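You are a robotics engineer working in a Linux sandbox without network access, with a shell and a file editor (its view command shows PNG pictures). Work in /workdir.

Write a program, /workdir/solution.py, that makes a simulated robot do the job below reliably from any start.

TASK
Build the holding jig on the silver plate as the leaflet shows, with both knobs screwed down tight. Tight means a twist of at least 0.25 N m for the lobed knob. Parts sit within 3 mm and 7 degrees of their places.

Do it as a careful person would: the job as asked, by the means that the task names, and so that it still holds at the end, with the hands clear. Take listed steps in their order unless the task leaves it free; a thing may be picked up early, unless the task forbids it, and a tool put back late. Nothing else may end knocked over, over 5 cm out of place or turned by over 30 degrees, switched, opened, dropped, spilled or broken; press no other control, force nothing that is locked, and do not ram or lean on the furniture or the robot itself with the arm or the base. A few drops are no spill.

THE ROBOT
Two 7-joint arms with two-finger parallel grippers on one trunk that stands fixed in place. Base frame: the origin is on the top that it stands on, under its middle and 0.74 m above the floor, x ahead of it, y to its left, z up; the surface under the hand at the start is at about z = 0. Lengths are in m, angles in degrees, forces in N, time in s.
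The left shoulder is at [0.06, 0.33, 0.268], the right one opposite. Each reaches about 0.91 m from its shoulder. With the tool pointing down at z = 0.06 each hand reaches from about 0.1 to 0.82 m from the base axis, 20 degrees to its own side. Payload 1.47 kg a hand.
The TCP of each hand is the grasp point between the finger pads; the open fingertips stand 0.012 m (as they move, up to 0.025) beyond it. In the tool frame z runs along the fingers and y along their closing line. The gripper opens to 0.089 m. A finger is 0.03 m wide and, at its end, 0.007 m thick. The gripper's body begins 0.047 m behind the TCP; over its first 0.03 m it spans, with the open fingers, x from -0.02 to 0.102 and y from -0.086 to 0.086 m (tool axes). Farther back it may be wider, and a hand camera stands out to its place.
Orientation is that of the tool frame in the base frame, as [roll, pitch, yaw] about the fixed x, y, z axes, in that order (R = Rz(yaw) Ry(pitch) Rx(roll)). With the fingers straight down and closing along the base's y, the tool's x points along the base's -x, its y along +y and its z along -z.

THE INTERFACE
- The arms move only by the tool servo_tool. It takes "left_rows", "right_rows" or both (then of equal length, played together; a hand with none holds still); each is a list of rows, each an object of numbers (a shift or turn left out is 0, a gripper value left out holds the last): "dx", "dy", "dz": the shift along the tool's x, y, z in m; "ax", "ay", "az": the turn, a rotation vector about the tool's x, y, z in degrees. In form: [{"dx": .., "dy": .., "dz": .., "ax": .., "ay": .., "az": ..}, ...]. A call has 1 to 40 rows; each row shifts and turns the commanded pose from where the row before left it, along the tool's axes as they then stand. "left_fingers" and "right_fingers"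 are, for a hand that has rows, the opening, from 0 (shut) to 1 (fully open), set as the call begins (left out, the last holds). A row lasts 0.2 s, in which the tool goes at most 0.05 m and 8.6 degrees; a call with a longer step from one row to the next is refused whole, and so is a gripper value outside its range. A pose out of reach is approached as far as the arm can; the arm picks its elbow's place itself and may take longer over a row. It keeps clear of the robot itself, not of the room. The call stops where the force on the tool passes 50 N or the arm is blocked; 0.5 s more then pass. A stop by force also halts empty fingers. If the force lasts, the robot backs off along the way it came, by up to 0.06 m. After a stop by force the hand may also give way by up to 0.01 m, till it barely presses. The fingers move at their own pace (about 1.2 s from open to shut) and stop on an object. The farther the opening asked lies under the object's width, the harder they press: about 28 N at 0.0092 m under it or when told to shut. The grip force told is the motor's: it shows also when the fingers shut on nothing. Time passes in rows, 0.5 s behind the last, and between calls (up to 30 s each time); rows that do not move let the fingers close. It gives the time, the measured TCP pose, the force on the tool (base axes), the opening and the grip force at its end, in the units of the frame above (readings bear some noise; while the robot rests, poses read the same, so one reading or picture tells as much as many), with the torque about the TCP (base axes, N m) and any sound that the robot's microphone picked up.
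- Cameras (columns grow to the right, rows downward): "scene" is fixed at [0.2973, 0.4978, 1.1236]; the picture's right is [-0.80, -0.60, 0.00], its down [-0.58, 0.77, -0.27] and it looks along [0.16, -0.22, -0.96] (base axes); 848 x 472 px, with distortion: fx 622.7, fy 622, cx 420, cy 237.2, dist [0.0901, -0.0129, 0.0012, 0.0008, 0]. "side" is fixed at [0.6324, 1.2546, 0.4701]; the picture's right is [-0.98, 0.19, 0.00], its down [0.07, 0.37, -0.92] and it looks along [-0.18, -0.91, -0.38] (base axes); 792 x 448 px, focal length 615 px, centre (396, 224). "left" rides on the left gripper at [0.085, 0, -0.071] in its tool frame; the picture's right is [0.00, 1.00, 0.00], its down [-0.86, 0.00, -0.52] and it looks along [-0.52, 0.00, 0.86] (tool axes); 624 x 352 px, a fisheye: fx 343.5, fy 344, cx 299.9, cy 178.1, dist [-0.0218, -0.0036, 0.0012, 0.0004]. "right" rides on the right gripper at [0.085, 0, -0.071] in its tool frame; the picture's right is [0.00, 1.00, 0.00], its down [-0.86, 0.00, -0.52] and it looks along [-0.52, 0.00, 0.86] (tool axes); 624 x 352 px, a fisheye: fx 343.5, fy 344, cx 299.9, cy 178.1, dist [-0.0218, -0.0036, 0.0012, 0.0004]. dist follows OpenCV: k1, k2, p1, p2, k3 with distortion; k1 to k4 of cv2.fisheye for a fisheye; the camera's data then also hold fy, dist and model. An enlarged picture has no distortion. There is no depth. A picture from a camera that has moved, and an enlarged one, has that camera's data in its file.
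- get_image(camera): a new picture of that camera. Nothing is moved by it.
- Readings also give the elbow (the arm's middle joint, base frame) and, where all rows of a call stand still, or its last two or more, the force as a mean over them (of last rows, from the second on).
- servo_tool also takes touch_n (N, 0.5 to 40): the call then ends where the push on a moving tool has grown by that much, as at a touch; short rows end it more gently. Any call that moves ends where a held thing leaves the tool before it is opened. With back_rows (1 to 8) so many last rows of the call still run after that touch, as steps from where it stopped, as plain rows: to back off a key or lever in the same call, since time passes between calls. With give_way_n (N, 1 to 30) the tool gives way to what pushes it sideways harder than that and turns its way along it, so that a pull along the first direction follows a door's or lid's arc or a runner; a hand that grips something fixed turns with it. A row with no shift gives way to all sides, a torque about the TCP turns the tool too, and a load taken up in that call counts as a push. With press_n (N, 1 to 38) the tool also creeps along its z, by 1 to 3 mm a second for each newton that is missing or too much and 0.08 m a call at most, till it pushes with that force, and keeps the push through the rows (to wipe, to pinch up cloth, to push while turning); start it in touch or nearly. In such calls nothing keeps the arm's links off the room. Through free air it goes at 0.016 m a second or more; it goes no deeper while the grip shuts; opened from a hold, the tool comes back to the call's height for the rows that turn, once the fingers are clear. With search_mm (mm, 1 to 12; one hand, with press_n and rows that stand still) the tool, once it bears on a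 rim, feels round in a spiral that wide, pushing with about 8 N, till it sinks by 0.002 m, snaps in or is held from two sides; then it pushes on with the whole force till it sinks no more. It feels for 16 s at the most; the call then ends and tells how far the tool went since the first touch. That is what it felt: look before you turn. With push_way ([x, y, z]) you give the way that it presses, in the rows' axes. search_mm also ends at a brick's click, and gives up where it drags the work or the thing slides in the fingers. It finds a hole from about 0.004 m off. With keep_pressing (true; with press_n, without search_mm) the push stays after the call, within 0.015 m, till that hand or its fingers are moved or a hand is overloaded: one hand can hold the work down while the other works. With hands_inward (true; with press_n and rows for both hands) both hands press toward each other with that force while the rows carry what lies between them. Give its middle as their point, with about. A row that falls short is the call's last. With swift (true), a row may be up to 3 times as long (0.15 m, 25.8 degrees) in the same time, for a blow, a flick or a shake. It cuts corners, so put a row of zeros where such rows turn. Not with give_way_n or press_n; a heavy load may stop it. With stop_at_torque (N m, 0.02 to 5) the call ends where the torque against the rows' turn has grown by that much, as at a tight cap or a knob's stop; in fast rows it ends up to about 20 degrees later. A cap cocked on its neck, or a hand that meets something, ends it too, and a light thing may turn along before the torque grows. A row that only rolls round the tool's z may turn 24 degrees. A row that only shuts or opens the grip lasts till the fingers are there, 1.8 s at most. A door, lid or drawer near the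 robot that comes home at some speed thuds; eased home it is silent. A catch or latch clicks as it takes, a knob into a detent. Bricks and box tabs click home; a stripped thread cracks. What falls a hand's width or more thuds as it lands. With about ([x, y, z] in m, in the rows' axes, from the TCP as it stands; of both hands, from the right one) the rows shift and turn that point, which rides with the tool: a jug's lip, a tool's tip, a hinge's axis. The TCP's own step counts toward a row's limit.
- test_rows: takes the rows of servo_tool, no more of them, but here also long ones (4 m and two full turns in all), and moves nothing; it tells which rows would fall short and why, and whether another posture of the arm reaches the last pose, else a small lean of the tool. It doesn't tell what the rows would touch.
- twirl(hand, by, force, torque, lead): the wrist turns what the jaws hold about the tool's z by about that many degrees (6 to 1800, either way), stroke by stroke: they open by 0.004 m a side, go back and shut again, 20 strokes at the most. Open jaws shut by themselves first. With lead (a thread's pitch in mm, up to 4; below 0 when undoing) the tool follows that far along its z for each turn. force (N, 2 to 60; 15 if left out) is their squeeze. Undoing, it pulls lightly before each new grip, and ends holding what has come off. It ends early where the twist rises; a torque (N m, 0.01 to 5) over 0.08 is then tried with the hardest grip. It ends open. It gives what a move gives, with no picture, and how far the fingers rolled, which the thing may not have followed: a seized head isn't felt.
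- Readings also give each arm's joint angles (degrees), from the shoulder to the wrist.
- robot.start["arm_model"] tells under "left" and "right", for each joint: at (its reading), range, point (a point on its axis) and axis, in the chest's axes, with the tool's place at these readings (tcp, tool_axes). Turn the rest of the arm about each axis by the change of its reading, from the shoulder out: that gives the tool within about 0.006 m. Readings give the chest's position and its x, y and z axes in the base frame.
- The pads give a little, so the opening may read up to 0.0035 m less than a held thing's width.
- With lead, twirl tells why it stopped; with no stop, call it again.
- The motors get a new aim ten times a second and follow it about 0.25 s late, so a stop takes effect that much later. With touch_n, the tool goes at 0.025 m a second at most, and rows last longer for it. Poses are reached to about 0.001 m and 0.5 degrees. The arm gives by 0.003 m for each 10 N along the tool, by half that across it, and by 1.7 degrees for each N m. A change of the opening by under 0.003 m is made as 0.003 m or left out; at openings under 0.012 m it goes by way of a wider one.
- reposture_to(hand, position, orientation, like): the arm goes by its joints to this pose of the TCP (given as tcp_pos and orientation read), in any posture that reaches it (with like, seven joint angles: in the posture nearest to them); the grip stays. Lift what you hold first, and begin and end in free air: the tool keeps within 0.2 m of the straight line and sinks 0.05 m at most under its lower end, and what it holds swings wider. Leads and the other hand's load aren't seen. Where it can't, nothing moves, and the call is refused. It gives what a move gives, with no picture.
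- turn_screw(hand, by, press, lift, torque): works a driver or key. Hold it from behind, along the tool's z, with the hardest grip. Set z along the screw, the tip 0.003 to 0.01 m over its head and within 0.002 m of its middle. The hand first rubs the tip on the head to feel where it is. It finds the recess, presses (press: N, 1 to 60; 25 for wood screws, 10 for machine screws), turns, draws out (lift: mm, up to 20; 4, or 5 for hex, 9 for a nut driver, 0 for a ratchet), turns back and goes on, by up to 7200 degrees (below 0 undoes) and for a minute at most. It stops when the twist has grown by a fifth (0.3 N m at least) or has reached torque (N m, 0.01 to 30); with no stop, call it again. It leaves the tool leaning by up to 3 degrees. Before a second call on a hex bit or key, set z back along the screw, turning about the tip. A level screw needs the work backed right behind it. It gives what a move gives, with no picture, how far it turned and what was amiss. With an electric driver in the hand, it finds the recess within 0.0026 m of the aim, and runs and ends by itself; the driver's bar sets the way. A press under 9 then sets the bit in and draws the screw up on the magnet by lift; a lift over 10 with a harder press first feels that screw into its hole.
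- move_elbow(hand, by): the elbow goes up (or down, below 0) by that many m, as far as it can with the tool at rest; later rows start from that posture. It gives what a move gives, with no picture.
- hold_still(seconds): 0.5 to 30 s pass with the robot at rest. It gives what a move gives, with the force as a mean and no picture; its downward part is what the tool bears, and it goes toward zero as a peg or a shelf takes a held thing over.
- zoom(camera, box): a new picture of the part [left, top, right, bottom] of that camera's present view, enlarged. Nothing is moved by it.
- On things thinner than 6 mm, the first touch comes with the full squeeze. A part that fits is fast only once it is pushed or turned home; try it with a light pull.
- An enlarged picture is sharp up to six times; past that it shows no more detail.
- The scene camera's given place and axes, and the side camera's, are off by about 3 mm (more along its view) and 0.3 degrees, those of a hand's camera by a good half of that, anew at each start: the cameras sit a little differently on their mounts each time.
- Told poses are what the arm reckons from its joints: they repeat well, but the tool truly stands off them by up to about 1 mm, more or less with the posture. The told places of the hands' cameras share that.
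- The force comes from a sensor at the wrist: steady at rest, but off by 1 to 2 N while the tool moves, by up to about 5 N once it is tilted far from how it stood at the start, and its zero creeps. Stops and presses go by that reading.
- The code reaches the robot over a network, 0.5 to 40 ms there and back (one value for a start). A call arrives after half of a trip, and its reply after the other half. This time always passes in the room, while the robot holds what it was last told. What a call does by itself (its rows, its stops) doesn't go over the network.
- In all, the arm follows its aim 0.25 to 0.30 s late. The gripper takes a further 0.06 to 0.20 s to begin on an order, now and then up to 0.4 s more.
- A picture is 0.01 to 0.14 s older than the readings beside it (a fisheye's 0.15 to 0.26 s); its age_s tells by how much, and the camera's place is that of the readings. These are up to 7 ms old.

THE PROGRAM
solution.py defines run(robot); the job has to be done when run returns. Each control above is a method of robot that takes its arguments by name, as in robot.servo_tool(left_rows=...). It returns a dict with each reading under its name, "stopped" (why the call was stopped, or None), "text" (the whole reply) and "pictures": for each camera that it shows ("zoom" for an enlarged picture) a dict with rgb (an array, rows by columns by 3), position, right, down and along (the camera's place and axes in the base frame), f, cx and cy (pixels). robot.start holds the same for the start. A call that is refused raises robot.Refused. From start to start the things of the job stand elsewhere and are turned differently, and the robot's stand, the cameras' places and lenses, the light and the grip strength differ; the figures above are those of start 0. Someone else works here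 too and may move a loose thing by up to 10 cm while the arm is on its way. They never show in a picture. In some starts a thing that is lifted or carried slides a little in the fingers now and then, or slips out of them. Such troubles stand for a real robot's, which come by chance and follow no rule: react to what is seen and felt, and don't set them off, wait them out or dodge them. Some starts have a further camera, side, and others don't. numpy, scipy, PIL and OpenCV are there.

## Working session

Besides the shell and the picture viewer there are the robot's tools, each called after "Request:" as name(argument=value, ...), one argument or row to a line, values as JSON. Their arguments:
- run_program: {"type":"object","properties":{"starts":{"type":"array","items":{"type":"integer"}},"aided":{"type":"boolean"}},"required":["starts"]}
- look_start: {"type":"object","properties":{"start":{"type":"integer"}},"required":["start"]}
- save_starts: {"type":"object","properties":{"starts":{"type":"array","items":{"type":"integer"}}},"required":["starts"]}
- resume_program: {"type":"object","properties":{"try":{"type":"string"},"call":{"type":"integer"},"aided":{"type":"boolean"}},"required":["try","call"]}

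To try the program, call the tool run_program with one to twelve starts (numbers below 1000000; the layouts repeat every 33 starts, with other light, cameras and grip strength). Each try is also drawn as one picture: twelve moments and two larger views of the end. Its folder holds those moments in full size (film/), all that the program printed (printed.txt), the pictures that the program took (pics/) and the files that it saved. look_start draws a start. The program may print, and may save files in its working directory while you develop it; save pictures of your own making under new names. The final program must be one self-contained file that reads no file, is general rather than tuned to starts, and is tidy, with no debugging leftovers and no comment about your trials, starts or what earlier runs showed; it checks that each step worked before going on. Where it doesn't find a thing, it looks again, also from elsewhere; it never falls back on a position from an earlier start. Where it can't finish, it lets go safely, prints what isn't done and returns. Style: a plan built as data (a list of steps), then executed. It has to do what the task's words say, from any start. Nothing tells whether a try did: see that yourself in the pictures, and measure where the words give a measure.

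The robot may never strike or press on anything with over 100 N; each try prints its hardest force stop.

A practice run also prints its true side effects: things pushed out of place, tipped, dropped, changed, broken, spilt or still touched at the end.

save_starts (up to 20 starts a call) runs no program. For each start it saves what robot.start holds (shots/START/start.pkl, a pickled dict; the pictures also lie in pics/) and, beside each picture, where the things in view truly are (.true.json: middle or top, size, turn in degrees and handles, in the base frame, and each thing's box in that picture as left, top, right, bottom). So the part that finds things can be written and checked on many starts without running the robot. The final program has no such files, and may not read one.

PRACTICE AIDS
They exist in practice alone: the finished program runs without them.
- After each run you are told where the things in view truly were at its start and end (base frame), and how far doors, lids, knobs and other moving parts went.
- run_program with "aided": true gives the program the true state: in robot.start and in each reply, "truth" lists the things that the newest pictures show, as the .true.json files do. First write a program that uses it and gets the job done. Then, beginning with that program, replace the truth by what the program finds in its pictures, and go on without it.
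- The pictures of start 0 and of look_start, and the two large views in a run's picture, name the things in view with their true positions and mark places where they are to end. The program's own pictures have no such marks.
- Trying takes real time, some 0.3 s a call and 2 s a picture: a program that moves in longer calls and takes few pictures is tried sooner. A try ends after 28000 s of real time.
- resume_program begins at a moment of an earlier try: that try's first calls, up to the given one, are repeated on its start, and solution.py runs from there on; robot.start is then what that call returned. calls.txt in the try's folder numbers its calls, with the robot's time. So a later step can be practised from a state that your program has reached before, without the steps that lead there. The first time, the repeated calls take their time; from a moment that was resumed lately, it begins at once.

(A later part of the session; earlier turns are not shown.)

```bash
cd /workdir && for s in 53 56 86 61 64; do echo "== $s"; awk '/=== STEP 2/,/=== STEP 4/' runs/026_start$s/log.txt | grep -v "follow\|sight" | cut -c1-170 | awk '/would not go in/{f=1} {a[NR]=$0} END{for(i=1;i<=NR;i++) print a[i]}' | head -48; done 2>&1 | head -150
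```

```text
== 53
161 #19 === STEP 2 left riser block
161 #19 choose riser block[712.4 356.9 21.1 y-169.0 t0.8] 5.20 grasp (-0.00 -20.42 29.38) 20.00 36
170 #20 track riser block[712.2 357.3 20.1 y-168.9 t0.6] 0.91 (1.04 0.42)
175 #20 grip 36.00 36 (0.37 0.15 -0.59) (-0.40 -0.10 -0.10)
184 #21 hold 0.85 (0.25 0.41 1.36) 2.52 slid 0.86 (-0.29 0.39 1.87) 2.56
187 #21 felt 11.35
189 #21 pushed 1 11.09 (0.80 0.00 -0.20) (0.46 0.49)
207 #21 pushed 2 11.13 (0.80 0.00 0.10) (3.61 -0.68)
209 #21 SETBACK riser block the riser block would not go in
213 #22 hold 0.83 (-0.02 0.13 -0.02) 0.25 slid 0.83 (-0.18 0.10 0.12) 0.30
216 #22 felt 11.07
218 #22 pushed 1 11.18 (-0.40 -0.40 0.40) (1.16 0.56)
236 #22 pushed 2 11.13 (-0.20 -0.10 1.00) (2.88 -1.33)
238 #22 SETBACK riser block the riser block would not go in
239 #22 deliver inf 20.22 riser block[446.0 596.0 21.9 y-150.6 t7.3]
245 #23 hold 0.86 (0.32 -0.07 0.85) 1.65 slid 0.86 (0.19 -0.08 0.98) 1.67
250 #23 laid riser block[453.9 586.6 17.9 y-152.9 t33.7] 7.02 34.31
259 #23 sites (447.04 598.77 0.00) (453.88 586.56 17.89)
267 #25 identify 2 None 0
267 #25 identify 2 riser block[450.9 598.1 20.9 y29.4 t0.6] 0.83
267 #25 sites (453.88 586.56 17.89)
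267 #25 choose riser block[450.9 598.1 20.9 y29.4 t0.6] 5.16 grasp (-0.00 -20.42 29.38) 20.00 36
275 #26 track riser block[451.0 598.0 20.2 y-150.2 t0.5] 0.94 (0.70 0.47)
280 #26 grip 36.00 36 (-0.35 0.68 0.13) (0.00 -0.20 0.00)
288 #27 hold 0.87 (-0.09 0.35 0.17) 0.80 slid 0.86 (-0.43 0.33 0.45) 0.89
291 #27 felt 9.11
294 #27 pushed 0 1.25 (-2.30 -2.70 -0.80) (-0.84 -1.46)
296 #27 pressed 0.02 (-2.00 -1.20 0.40)
299 #28 measure 0.94 (0.07 -0.56 -0.11) 0.09 0.94
299 #28 === STEP 3 right riser block
299 #28 choose riser block[159.2 -14.7 31.8 y-136.7 t0.0] 5.29 grasp (-0.00 -15.55 36.48) 20.00 36
315 #29 track riser block[159.4 -14.3 31.4 y42.9 t0.3] 0.90 (0.55 0.53)
320 #29 grip 36.00 36 (-0.60 -0.00 -0.12) (-1.00 0.00 -0.50)
328 #30 hold 0.82 (0.39 0.40 1.48) 2.32 slid 0.84 (-0.12 0.43 1.98) 2.30
331 #30 felt 10.35
334 #30 pushed 0 0.84 (-1.10 -0.60 -2.30) (0.14 -1.21)
336 #30 pressed 0.10 (-1.20 -0.40 -0.20)
339 #31 measure 0.92 (0.26 -0.62 0.24) 0.10 0.92
339 #31 === STEP 4 left load cell
== 56
146 #17 === STEP 2 left riser block
146 #17 choose riser block[216.4 16.3 31.7 y-136.0 t0.0] 5.18 grasp (-0.00 -20.42 29.38) 20.00 36
151 #18 track riser block[216.2 15.3 31.1 y42.7 t0.6] 0.91 (1.25 1.37)
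156 #18 grip 36.10 36 (0.81 0.15 0.20) (-0.10 -0.70 0.30)
164 #19 hold 0.81 (-0.80 -0.24 0.01) 0.64 slid 0.81 (-1.31 -0.24 0.40) 0.80
167 #19 felt 8.02
169 #19 pushed 0 -0.07 (-0.90 0.10 0.30) (0.20 -0.90)
171 #19 pressed 0.04 (-1.00 -0.30 0.70)
174 #20 measure 0.92 (-0.05 -0.60 -0.29) 0.38 0.92
174 #20 === STEP 3 right riser block
174 #20 choose riser block[732.0 403.5 19.6 y173.9 t0.8] 7.12 grasp (5.77 0.00 46.98) 10.00 36
179 #21 track riser block[731.9 404.2 19.5 y173.7 t0.5] 0.86 (0.71 0.38)
184 #21 grip 36.10 36 (0.50 -0.40 -0.33) (-0.30 -0.40 0.00)
191 #22 hold 0.81 (0.21 -0.14 1.34) 0.56 slid 0.83 (-0.14 -0.20 1.78) 0.66
194 #22 felt 10.63
196 #22 pushed 1 10.73 (0.10 -0.20 0.30) (-0.98 0.92)
214 #22 pushed 2 10.66 (0.60 0.10 0.60) (0.26 3.55)
216 #22 SETBACK riser block the riser block would not go in
219 #23 hold 0.79 (-0.20 -0.11 0.30) 0.31 slid 0.80 (-0.99 -0.12 1.68) 0.43
222 #23 felt 10.37
224 #23 pushed 1 10.30 (0.50 -0.20 0.30) (-0.57 0.93)
242 #23 pushed 2 10.10 (0.50 0.20 0.90) (0.56 3.53)
244 #23 SETBACK riser block the riser block would not go in
246 #23 deliver inf 12.87 riser block[190.0 -140.0 18.2 y-59.6 t34.5]
252 #24 hold 0.87 (-0.23 -0.07 0.07) 0.49 slid 0.87 (-0.34 -0.06 0.22) 0.67
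257 #24 laid riser block[189.2 -140.4 17.9 y-59.7 t33.7] 0.60 0.82
259 #24 choose riser block[189.2 -140.4 17.9 y-59.7 t33.7] 5.03 grasp (-0.00 -13.95 38.40) 30.00 36
267 #25 track riser block[190.6 -139.2 17.5 y-60.0 t34.2] 0.90 (1.81 0.61)
272 #25 grip 36.10 36 (-0.36 -0.39 -0.51) (0.40 -0.60 0.40)
281 #26 hold 0.80 (-0.26 0.00 0.68) 0.60 slid 0.79 (-0.51 0.01 0.92) 0.71
284 #26 felt 9.57
286 #26 pushed 0 2.15 (-0.50 1.50 -1.80) (0.07 -1.02)
288 #26 pushed 0 -0.00 (-1.70 2.30 0.90) (-0.06 -0.86)
290 #26 pressed -0.00 (-1.80 2.30 1.40)
294 #27 measure 0.93 (-0.10 -0.55 -0.25) 0.20 0.93
294 #27 === STEP 4 left load cell
== 86
228 #23 === STEP 2 left riser block
228 #23 choose riser block[711.8 356.5 20.6 y-168.2 t1.0] 5.22 grasp (-0.00 -20.42 29.38) 20.00 36
237 #24 track riser block[711.5 356.8 19.9 y-168.6 t0.7] 0.88 (0.83 0.90)
242 #24 grip 36.00 36 (1.10 0.31 -0.58) (-0.50 -0.30 0.40)
249 #25 hold 0.88 (-0.47 0.28 1.41) 2.61 slid 0.89 (-1.06 0.23 2.00) 2.53
253 #25 felt 11.13
255 #25 pushed 1 11.28 (-0.10 0.40 0.50) (-0.55 0.46)
273 #25 pushed 2 11.02 (-0.40 0.20 0.80) (-0.92 3.53)
275 #25 SETBACK riser block the riser block would not go in
279 #26 hold 0.84 (-0.22 0.07 -0.11) 0.16 slid 0.84 (-0.50 0.02 0.13) 0.26
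282 #26 felt 11.23
284 #26 pushed 1 11.01 (0.00 0.60 0.40) (0.58 0.52)
302 #26 pushed 2 11.24 (0.30 0.10 0.70) (2.27 -1.68)
304 #26 SETBACK riser block the riser block would not go in
306 #26 deliver inf 20.82 riser block[430.0 580.0 21.9 y-150.3 t7.4]
311 #27 hold 0.87 (0.28 -0.03 0.10) 0.14 slid 0.87 (0.25 -0.03 0.13) 0.15
317 #27 laid riser block[438.1 570.4 17.9 y-152.2 t33.7] 7.02 34.14
325 #27 sites (436.07 583.32 0.00) (438.14 570.42 17.89)
334 #29 identify 2 None 0
334 #29 identify 2 riser block[433.8 581.5 20.7 y29.4 t0.7] 0.81
334 #29 sites (438.14 570.42 17.89)
334 #29 choose riser block[433.8 581.5 20.7 y29.4 t0.7] 5.16 grasp (-0.00 -20.42 29.38) 20.00 36
341 #30 track riser block[434.2 580.7 19.7 y-149.6 t0.9] 0.93 (1.34 0.95)
346 #30 grip 36.00 36 (0.08 0.27 0.65) (0.10 -0.30 0.40)
353 #31 hold 0.92 (-0.24 0.20 -0.21) 1.09 slid 0.92 (-0.51 0.15 0.02) 1.26
357 #31 felt 8.39
359 #31 pushed 0 -0.07 (-1.90 -2.70 1.20) (0.01 -0.89)
361 #31 pressed -0.07 (-2.50 -2.80 2.10)
364 #32 measure 0.94 (0.04 -0.52 -0.10) 0.13 0.94
364 #32 === STEP 3 right riser block
364 #32 choose riser block[160.4 -13.4 31.7 y-136.0 t0.0] 5.18 grasp (-0.00 -20.42 29.38) 20.00 36
382 #33 track riser block[159.5 -13.8 31.2 y43.2 t0.2] 0.91 (1.03 0.75)
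387 #33 grip 36.00 36 (-0.81 -0.14 0.39) (-0.20 0.60 0.70)
403 #34 hold 0.82 (0.20 0.25 1.49) 3.92 slid 0.87 (-0.46 0.34 2.15) 4.12
408 #34 felt 0.94
410 #34 pressed 0.74 (-0.90 0.50 0.80)
413 #35 measure 0.93 (0.03 -0.53 -0.16) 0.38 0.93
413 #35 === STEP 4 left load cell
== 61
206 #22 === STEP 2 left riser block
206 #22 choose riser block[277.4 -42.5 20.1 y113.8 t0.2] 5.29 grasp (-0.00 -15.55 36.48) 20.00 36
210 #23 track riser block[276.3 -43.2 19.5 y114.1 t0.1] 0.94 (1.46 0.31)
215 #23 grip 36.00 36 (-0.26 -0.48 -0.79) (0.30 -0.20 0.40)
223 #24 hold 0.85 (-0.18 0.36 -0.47) 0.41 slid 0.85 (-0.13 0.36 -0.52) 0.41
226 #24 felt 8.97
228 #24 pushed 0 2.45 (-0.20 2.40 -0.90) (0.39 -1.64)
230 #24 pushed 0 -0.06 (-2.10 2.80 1.00) (0.36 -1.75)
232 #24 pressed -0.19 (-2.60 2.70 1.70)
236 #25 measure 0.91 (0.33 -0.59 -0.30) 0.34 0.91
236 #25 === STEP 3 right riser block
236 #25 choose riser block[685.6 376.5 20.0 y17.9 t0.4] 6.48 grasp (-0.00 0.00 47.25) 0.00 36
241 #26 track riser block[685.3 376.4 19.7 y-162.2 t0.4] 0.87 (0.43 0.08)
246 #26 grip 36.00 36 (0.42 0.23 0.22) (0.00 0.00 0.20)
253 #27 hold 0.89 (-0.28 0.02 0.03) 0.22 slid 0.91 (-0.65 -0.06 0.43) 0.14
257 #27 felt 10.54
259 #27 pushed 1 10.44 (0.50 0.00 0.00) (-0.54 0.97)
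277 #27 pushed 2 10.45 (-0.40 0.30 1.40) (-3.43 0.25)
279 #27 SETBACK riser block the riser block would not go in
282 #28 hold 0.89 (-0.26 -0.07 0.70) 0.11 slid 0.83 (-0.60 -0.05 1.31) 0.30
286 #28 felt 9.95
288 #28 pushed 1 10.05 (0.50 -0.20 0.20) (-1.06 1.02)
306 #28 pushed 2 9.75 (0.60 0.10 0.80) (0.07 3.52)
308 #28 SETBACK riser block the riser block would not go in
309 #28 deliver inf 12.88 riser block[366.0 -76.0 18.1 y-29.9 t34.7]
315 #29 hold 0.93 (0.02 -0.15 -0.31) 0.26 slid 0.93 (0.02 -0.15 -0.32) 0.23
320 #29 laid riser block[366.5 -76.2 17.9 y-29.7 t33.7] 0.25 1.43
322 #29 choose riser block[366.5 -76.2 17.9 y-29.7 t33.7] 4.43 grasp (-0.00 -13.95 38.40) 30.00 36
328 #30 track riser block[367.3 -74.5 17.2 y-29.7 t34.1] 0.92 (1.95 0.45)
333 #30 grip 36.00 36 (-0.27 -0.34 0.13) (-0.30 0.20 0.50)
341 #31 hold 0.74 (0.34 0.30 0.19) 0.41 slid 0.77 (-0.57 0.40 1.17) 1.02
344 #31 felt 9.99
346 #31 pushed 0 3.96 (1.20 2.30 -2.30) (-1.08 -1.46)
```

```bash
cd /workdir && cat ed.py && grep -n "import" src/a_geometry.py && grep -n "regrasping\|plan_laying\|layings\|laying_cost" src/*.py devtail.py && cat devtail.py && cat src/f_arm.py
```

```text
def sub(path, old, new, count=1):
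    s=open(path).read()
    assert s.count(old)>=1, (path, old)
    assert count!=1 or s.count(old)==1, (path, old, s.count(old))
    open(path,'w').write(s.replace(old,new))
def between(path, a, b, new):
    s=open(path).read();i=s.index(a);j=s.index(b,i+1) if b else len(s)
    open(path,'w').write(s[:i]+new+s[j:])
A,B,C,D,E,F,G,H=('src/'+n+'.py' for n in 'a_geometry b_models c_vision d_layout e_planning f_arm g_bench h_fitter'.split())
7:from contextlib import suppress
8:from dataclasses import dataclass, replace
9:from functools import cache, cached_property, lru_cache
10:from itertools import product
12:import cv2
13:import numpy as np
14:from scipy.ndimage import maximum_filter1d
15:from scipy.optimize import least_squares
16:from scipy.spatial import ConvexHull, KDTree
17:from scipy.spatial.transform import Rotation
src/e_planning.py:225:def layings(part, grasps):
src/e_planning.py:241:def laying_cost(topples, falls):
src/e_planning.py:245:def regrasping(part, seat_costs):
src/e_planning.py:251:    rests, topples, falls = layings(part, grasps)
src/e_planning.py:258:        onward = np.minimum(onward, (laying_cost(topples, falls) + leaning + later).min(1))
src/e_planning.py:262:def plan_laying(part, grasp, prospects, spot, terrain):
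src/e_planning.py:264:    rests, topples, falls = (table[0] for table in layings(part, grasp))
src/e_planning.py:265:    costs, options = laying_cost(topples, falls), []
src/h_fitter.py:114:        prospects = regrasping(part, seat_costs)[1]
src/h_fitter.py:115:        return plan_laying(part, self.hold.as_grasp(), prospects, spot, terrain)
src/h_fitter.py:124:            costs = holding + regrasping(part, self.seatings(step, grasps, True, terrain).min(0))[0]

# ---- dev instrumentation ----
import pickle as _pickle, time as _time
_LOG=[];_ST={'robot':None,'t':0,'views':[],'quiet':False}
def _fmt(x):
    if isinstance(x,Thing):
        p=x.pose;return '%s[%s y%.1f t%.1f]'%(x.part.name if x.part else 'thing',' '.join('%.1f'%v for v in x.centre/MM),np.degrees(np.arctan2(p[1,0],p[0,0])),angle_between(p[:3,2],UP))
    if isinstance(x,(float,np.floating)): return '%.2f'%x
    if isinstance(x,np.ndarray): return '('+' '.join('%.2f'%v for v in x.ravel())+')'
    if isinstance(x,tuple): return '('+' '.join(map(_fmt,x))+')'
    return str(x)
def note(*a):
    line='%.0f #%d '%(_ST['t'],len(_ST['views'])-1)+' '.join(map(_fmt,a))
    if _ST['robot'] is None:
        if not _ST['quiet']: print(line)
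    else:
        with open('log.txt','a') as f: f.write(line+'\n')
def _pack(th): return (th.part.name if th.part else {PLATE:'plate',TRAY:'tray',LEAFLET:'leaflet'}.get(th.model,'unknown'),th.pose)
def _unpack(x):
    n,p=x
    for q in PARTS:
        if q.name==n: return q.at(p)
    return Thing({'plate':PLATE,'tray':TRAY,'leaflet':LEAFLET,'unknown':UNKNOWN}[n],p)
_call=Hand.call
def _call2(self,control,**a):
    t=_ST['t'];r=_call(self,control,**a);_ST['t']=self.reading['t']
    if _ST['robot'] is not None:
        with open('moves.txt','a') as f:
            o={k:(len(v) if k.endswith('rows') else np.round(v,2).tolist() if not isinstance(v,str) else v) for k,v in a.items()}
            f.write('%.1f %s %s -> %s F%s M%s gap%.1f q%s %s\n'%(_ST['t'],control,o,self.read('tcp_pos').tolist(),self.read('force').tolist(),self.read('moment').tolist(),self.gap,self.read('joint angles').round().astype(int).tolist(),' | '.join(l for l in self.reading['text'].split('\n') if l and not l.startswith(('t:','left_','right_','chest ')))[:500]))
    return r
Hand.call=_call2
_view=Hand.view
def _view2(self,picture):
    v=_view(self,picture);b=_ST.get('bench')
    rec=dict(picture={k:x for k,x in picture.items()},pose=v.pose,tool=self.pose,gap=self.gap,t=_ST['t'],things=[_pack(x) for x in (b.jig+b.trays+b.stock if b and b.plate else [])],truth=_ST.get('truth'))
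    _ST['views'].append(1)
    if _ST['robot'] is not None:
        rec['picture']['rgb']=cv2.imencode('.png',picture['rgb'])[1]
        with open('views.pkl','ab') as f: _pickle.dump(rec,f)
    return v
Hand.view=_view2
class _Spy:
    def __init__(s,r): s._r=r;s.start=r.start;s.Refused=r.Refused
    def __getattr__(s,n):
        def f(**a):
            r=getattr(s._r,n)(**a);_ST['truth']=r.get('truth');return r
        return f
_binit=Bench.__init__
def _binit2(self,robot,*a):
    _ST['robot']=robot;_ST['bench']=self;_binit(self,_Spy(robot),*a)
Bench.__init__=_binit2
def load_views(path):
    out=[]
    with open(path+'/views.pkl','rb') as f:
        while True:
            try: r=_pickle.load(f)
            except EOFError: break
            r['picture']['rgb']=cv2.imdecode(r['picture']['rgb'],1)
            v=View(r['picture'],r['pose'],[Thing(fingers(round(r['gap'])),r['tool'])]);v.tool=r['tool'];v.things=[_unpack(x) for x in r['things']];v.t=r['t'];v.truth=r['truth'];v.gap=r['gap']
            out.append(v)
    return out

_fit_part=Fitter.fit_part
def _fit_part2(self,step):
    b=self.bench;n=PLAN.index(step)
    note('=== STEP',n,step.side,step.part.name)
    if _ST['robot'] is not None:
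        with open('state%d.pkl'%n,'wb') as f: _pickle.dump(dict(t=_ST['t'],n=n,plate=b.plate.pose,trays=[_pack(x) for x in b.trays],leaflets=[_pack(x) for x in b.leaflets],stock=[_pack(x) for x in b.stock],strangers=[_pack(x) for x in b.strangers],mount=b.hand.mount_error,mask=cv2.imencode('.png',b.overview.bench)[1].tobytes()),f)
    if n>=_ST.get('stop',99): raise Setback('dev stop')
    if n in _ST.get('skip',()): return
    return _fit_part(self,step)
Fitter.fit_part=_fit_part2
def _resume(robot,blob):
    import base64
    s=_pickle.loads(base64.b64decode(blob))
    def stow(b):
        b.fixtures.append(Hand(robot,'right').outline())
    def survey(b):
        Bench.survey=old
        b.plate=Thing(PLATE,s['plate'])
        for k in ('trays','leaflets','stock','strangers'): setattr(b,k,[_unpack(x) for x in s[k]])
        b.hand.mount_error=s['mount'];b.built=[(st.part,st.seat) for st in PLAN[:s['n']]]
        b.overview=Overview.__new__(Overview);b.overview.grid=Grid(4*MM);b.overview.bench=cv2.imdecode(np.frombuffer(s['mask'],np.uint8),0)
    old=Bench.survey;Bench.survey=survey;Bench.stow_right_arm=stow
    fp=Fitter.fit_part
    Fitter.fit_part=lambda self,step: fp(self,step) if PLAN.index(step)>=s['n'] else None
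    _run(robot)
_run=run


# ---------------------------------------------------------------------------------------------
# Driving an arm and its camera
# ---------------------------------------------------------------------------------------------

STILL = {}


def rows_along(path, stride, ease_out):
    """Rows that lead through a list of tool poses, with a pause at each sharp corner."""
    steps = np.diff([pose[:3, 3] for pose in path], axis=0)
    lengths = np.linalg.norm(steps, axis=1)
    angles = np.array([apart(a, b)[1] for a, b in zip(path, path[1:])])
    marks = np.r_[0, np.cumsum(np.maximum(lengths / stride, angles / 8) + 1e-6)]
    corners = [i for i in range(1, len(steps)) if min(lengths[i - 1:i + 1]) > 2 * MM
               and angle_between(steps[i - 1], steps[i]) > 60]
    rows = []
    for first, last in zip([0] + corners, corners + [len(steps)]):
        tail = np.array([0.75, 0.25, 0.05]) if last == len(steps) and ease_out else np.zeros(1)
        stops = marks[last] - tail * min(1, marks[last] - marks[first])
        steady = np.linspace(marks[first], stops[0], int(stops[0] - marks[first]) + 2)
        places = np.interp(np.unique([*steady, *stops[1:], marks[last]]), marks, range(len(path)))
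        index = np.minimum(places.astype(int), len(steps) - 1)
        poses = [blend(path[i], path[i + 1], place - i) for i, place in zip(index, places)]
        for a, b in zip(poses, poses[1:]):
            change = np.r_[(inverse(a) @ b)[:3, 3], np.degrees(rotation_between(a, b))]
            rows.append(dict(zip(("dx", "dy", "dz", "ax", "ay", "az"), change.tolist())))
        rows.append(STILL)
    return rows


class Hand:
    """One arm with its gripper and camera."""

    def __init__(self, robot, side):
        self.robot, self.side = robot, side
        self.reading = robot.start
        self.lens = None
        self.mount_error = np.eye(4)

    def read(self, name):
        return np.array(self.reading[f"{self.side}_{name}"])

    @property
    def pose(self):
        rotation = Rotation.from_euler("xyz", self.read("orientation"), degrees=True)
        return shift(*self.read("tcp_pos")) @ spin(rotation.as_rotvec())

    @property
    def joints(self):
        return self.read("joint angles")

    @property
    def gap(self):
        return float(self.read("finger_gap")) / MM

    @property
    def is_twisted(self):
        """Whether the elbow has swung so far round that the arm no longer moves as planned."""
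        return abs(self.joints[2]) > 70

    def call(self, control, **arguments):
        """Uses one of the robot's controls; returns why it was stopped, if it was."""
        try:
            self.reading = getattr(self.robot, control)(**arguments)
        except self.robot.Refused as refusal:
            raise Setback(f"the robot refused: {refusal}") from refusal
        return self.reading["stopped"]

    def servo(self, rows, opening=None, **options):
        if opening is not None:
            options[f"{self.side}_fingers"] = float(np.clip(opening / FULL_OPENING, 0, 1))
        for first in range(0, len(rows), 40):
            options[f"{self.side}_rows"] = rows[first:first + 40]
            stopped = self.call("servo_tool", **options)
            if stopped:
                return stopped
        return None

    def follow(self, path, opening=None, stride=45 * MM):
        """Moves through free air along a list of poses."""
        stopped = self.servo(rows_along([self.pose, *path], stride, True), opening)
        if stopped:
            raise Setback(f"the move was {stopped.split(';')[0]}")
        distance, angle = apart(self.pose, path[-1])
        note("follow", distance, angle) if distance > 1.5 or angle > 0.7 else None  # DEV
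        if distance > 9 or angle > 4:
            raise Cramped("the arm fell short of its goal")

    def raise_elbow(self):
        """Brings the elbow back up if it has swung to one side."""
        wrist, elbow = postures(self.pose[None])[1][0] - SHOULDER, self.read("elbow") - SHOULDER
        if abs(elbow @ unit(np.cross(wrist, UP))) > 0.07:
            self.call("move_elbow", hand=self.side, by=0.2)

    def unfold(self, pose):
        """Takes the arm by its joints to its plain posture at a pose, high over everything."""
        angles = Rotation.from_matrix(pose[:3, :3]).as_euler("xyz", degrees=True).tolist()
        for _ in range(3):
            with suppress(Setback):
                return self.call("reposture_to", hand=self.side, position=pose[:3, 3].tolist(),
                                 orientation=angles, like=postures(pose[None])[0][0].tolist())

    def feel(self, path, force, stride=5 * MM):
        """Moves slowly along a list of poses, but stops at a touch; tells whether there was one."""
        return bool(self.servo(rows_along([self.pose, *path], stride, False), touch_n=force))

    def press(self, direction, force, rows=(STILL, STILL), **options):
        """Pushes with a steady force in a direction of the base frame, and then eases off."""
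        way = (self.pose[:3, :3].T @ direction).tolist()
        self.servo(list(rows), press_n=force, push_way=way, **options)
        self.feel([shifted(self.pose, 2 * MM * direction)], 1, stride=MM)  # a stop ends all strain

    def set_fingers(self, opening):
        self.servo([STILL] * 2, opening)

    def view(self, picture):
        tool = self.pose
        pose = tool @ self.mount_error @ inverse(tool) @ Camera(picture).pose
        return View(picture, pose, [Thing(fingers(round(self.gap)), tool)])

    def look(self, points=None):
        """A view from the hand's camera: all of it, or enlarged about some points."""
        if points is None or self.lens is None:
            self.lens = self.robot.get_image(camera=self.side)["pictures"][self.side]
            if points is None:
                return self.view(self.lens)
        camera = Camera(self.lens, self.pose @ self.mount_error @ HAND_CAMERA)
        pixels = np.clip(camera.project(points), 0, camera.size)
        side = np.clip(np.ptp(pixels, axis=0).max(), camera.size[0] / 6, camera.size[1] - 1)
        corner = np.clip((pixels.min(0) + pixels.max(0) - side) / 2, 0, camera.size - side)
        box = [int(value) for value in (*corner, *(corner.astype(int) + int(side)))]
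        return self.view(self.robot.zoom(camera=self.side, box=box)["pictures"]["zoom"])

    def outline(self):
        """A generous model of the whole arm as it stands."""
        tool = self.pose
        shoulder = SHOULDER * (1, 1 if self.side == "left" else -1, 1)
        joints = [shoulder, self.read("elbow"), carry(tool, WRIST * (0, 0, -MM)), tool[:3, 3]]
        limbs = []
        for a, b in zip(joints, joints[1:]):
            pose = shift(*a) @ spin(rotation_onto(UP, b - a))
            limbs.append(rod(105, -60, np.linalg.norm(b - a) / MM + 60, "pale", pose=pose))
        return Thing(Model(limbs, spacing=1), np.eye(4))
```

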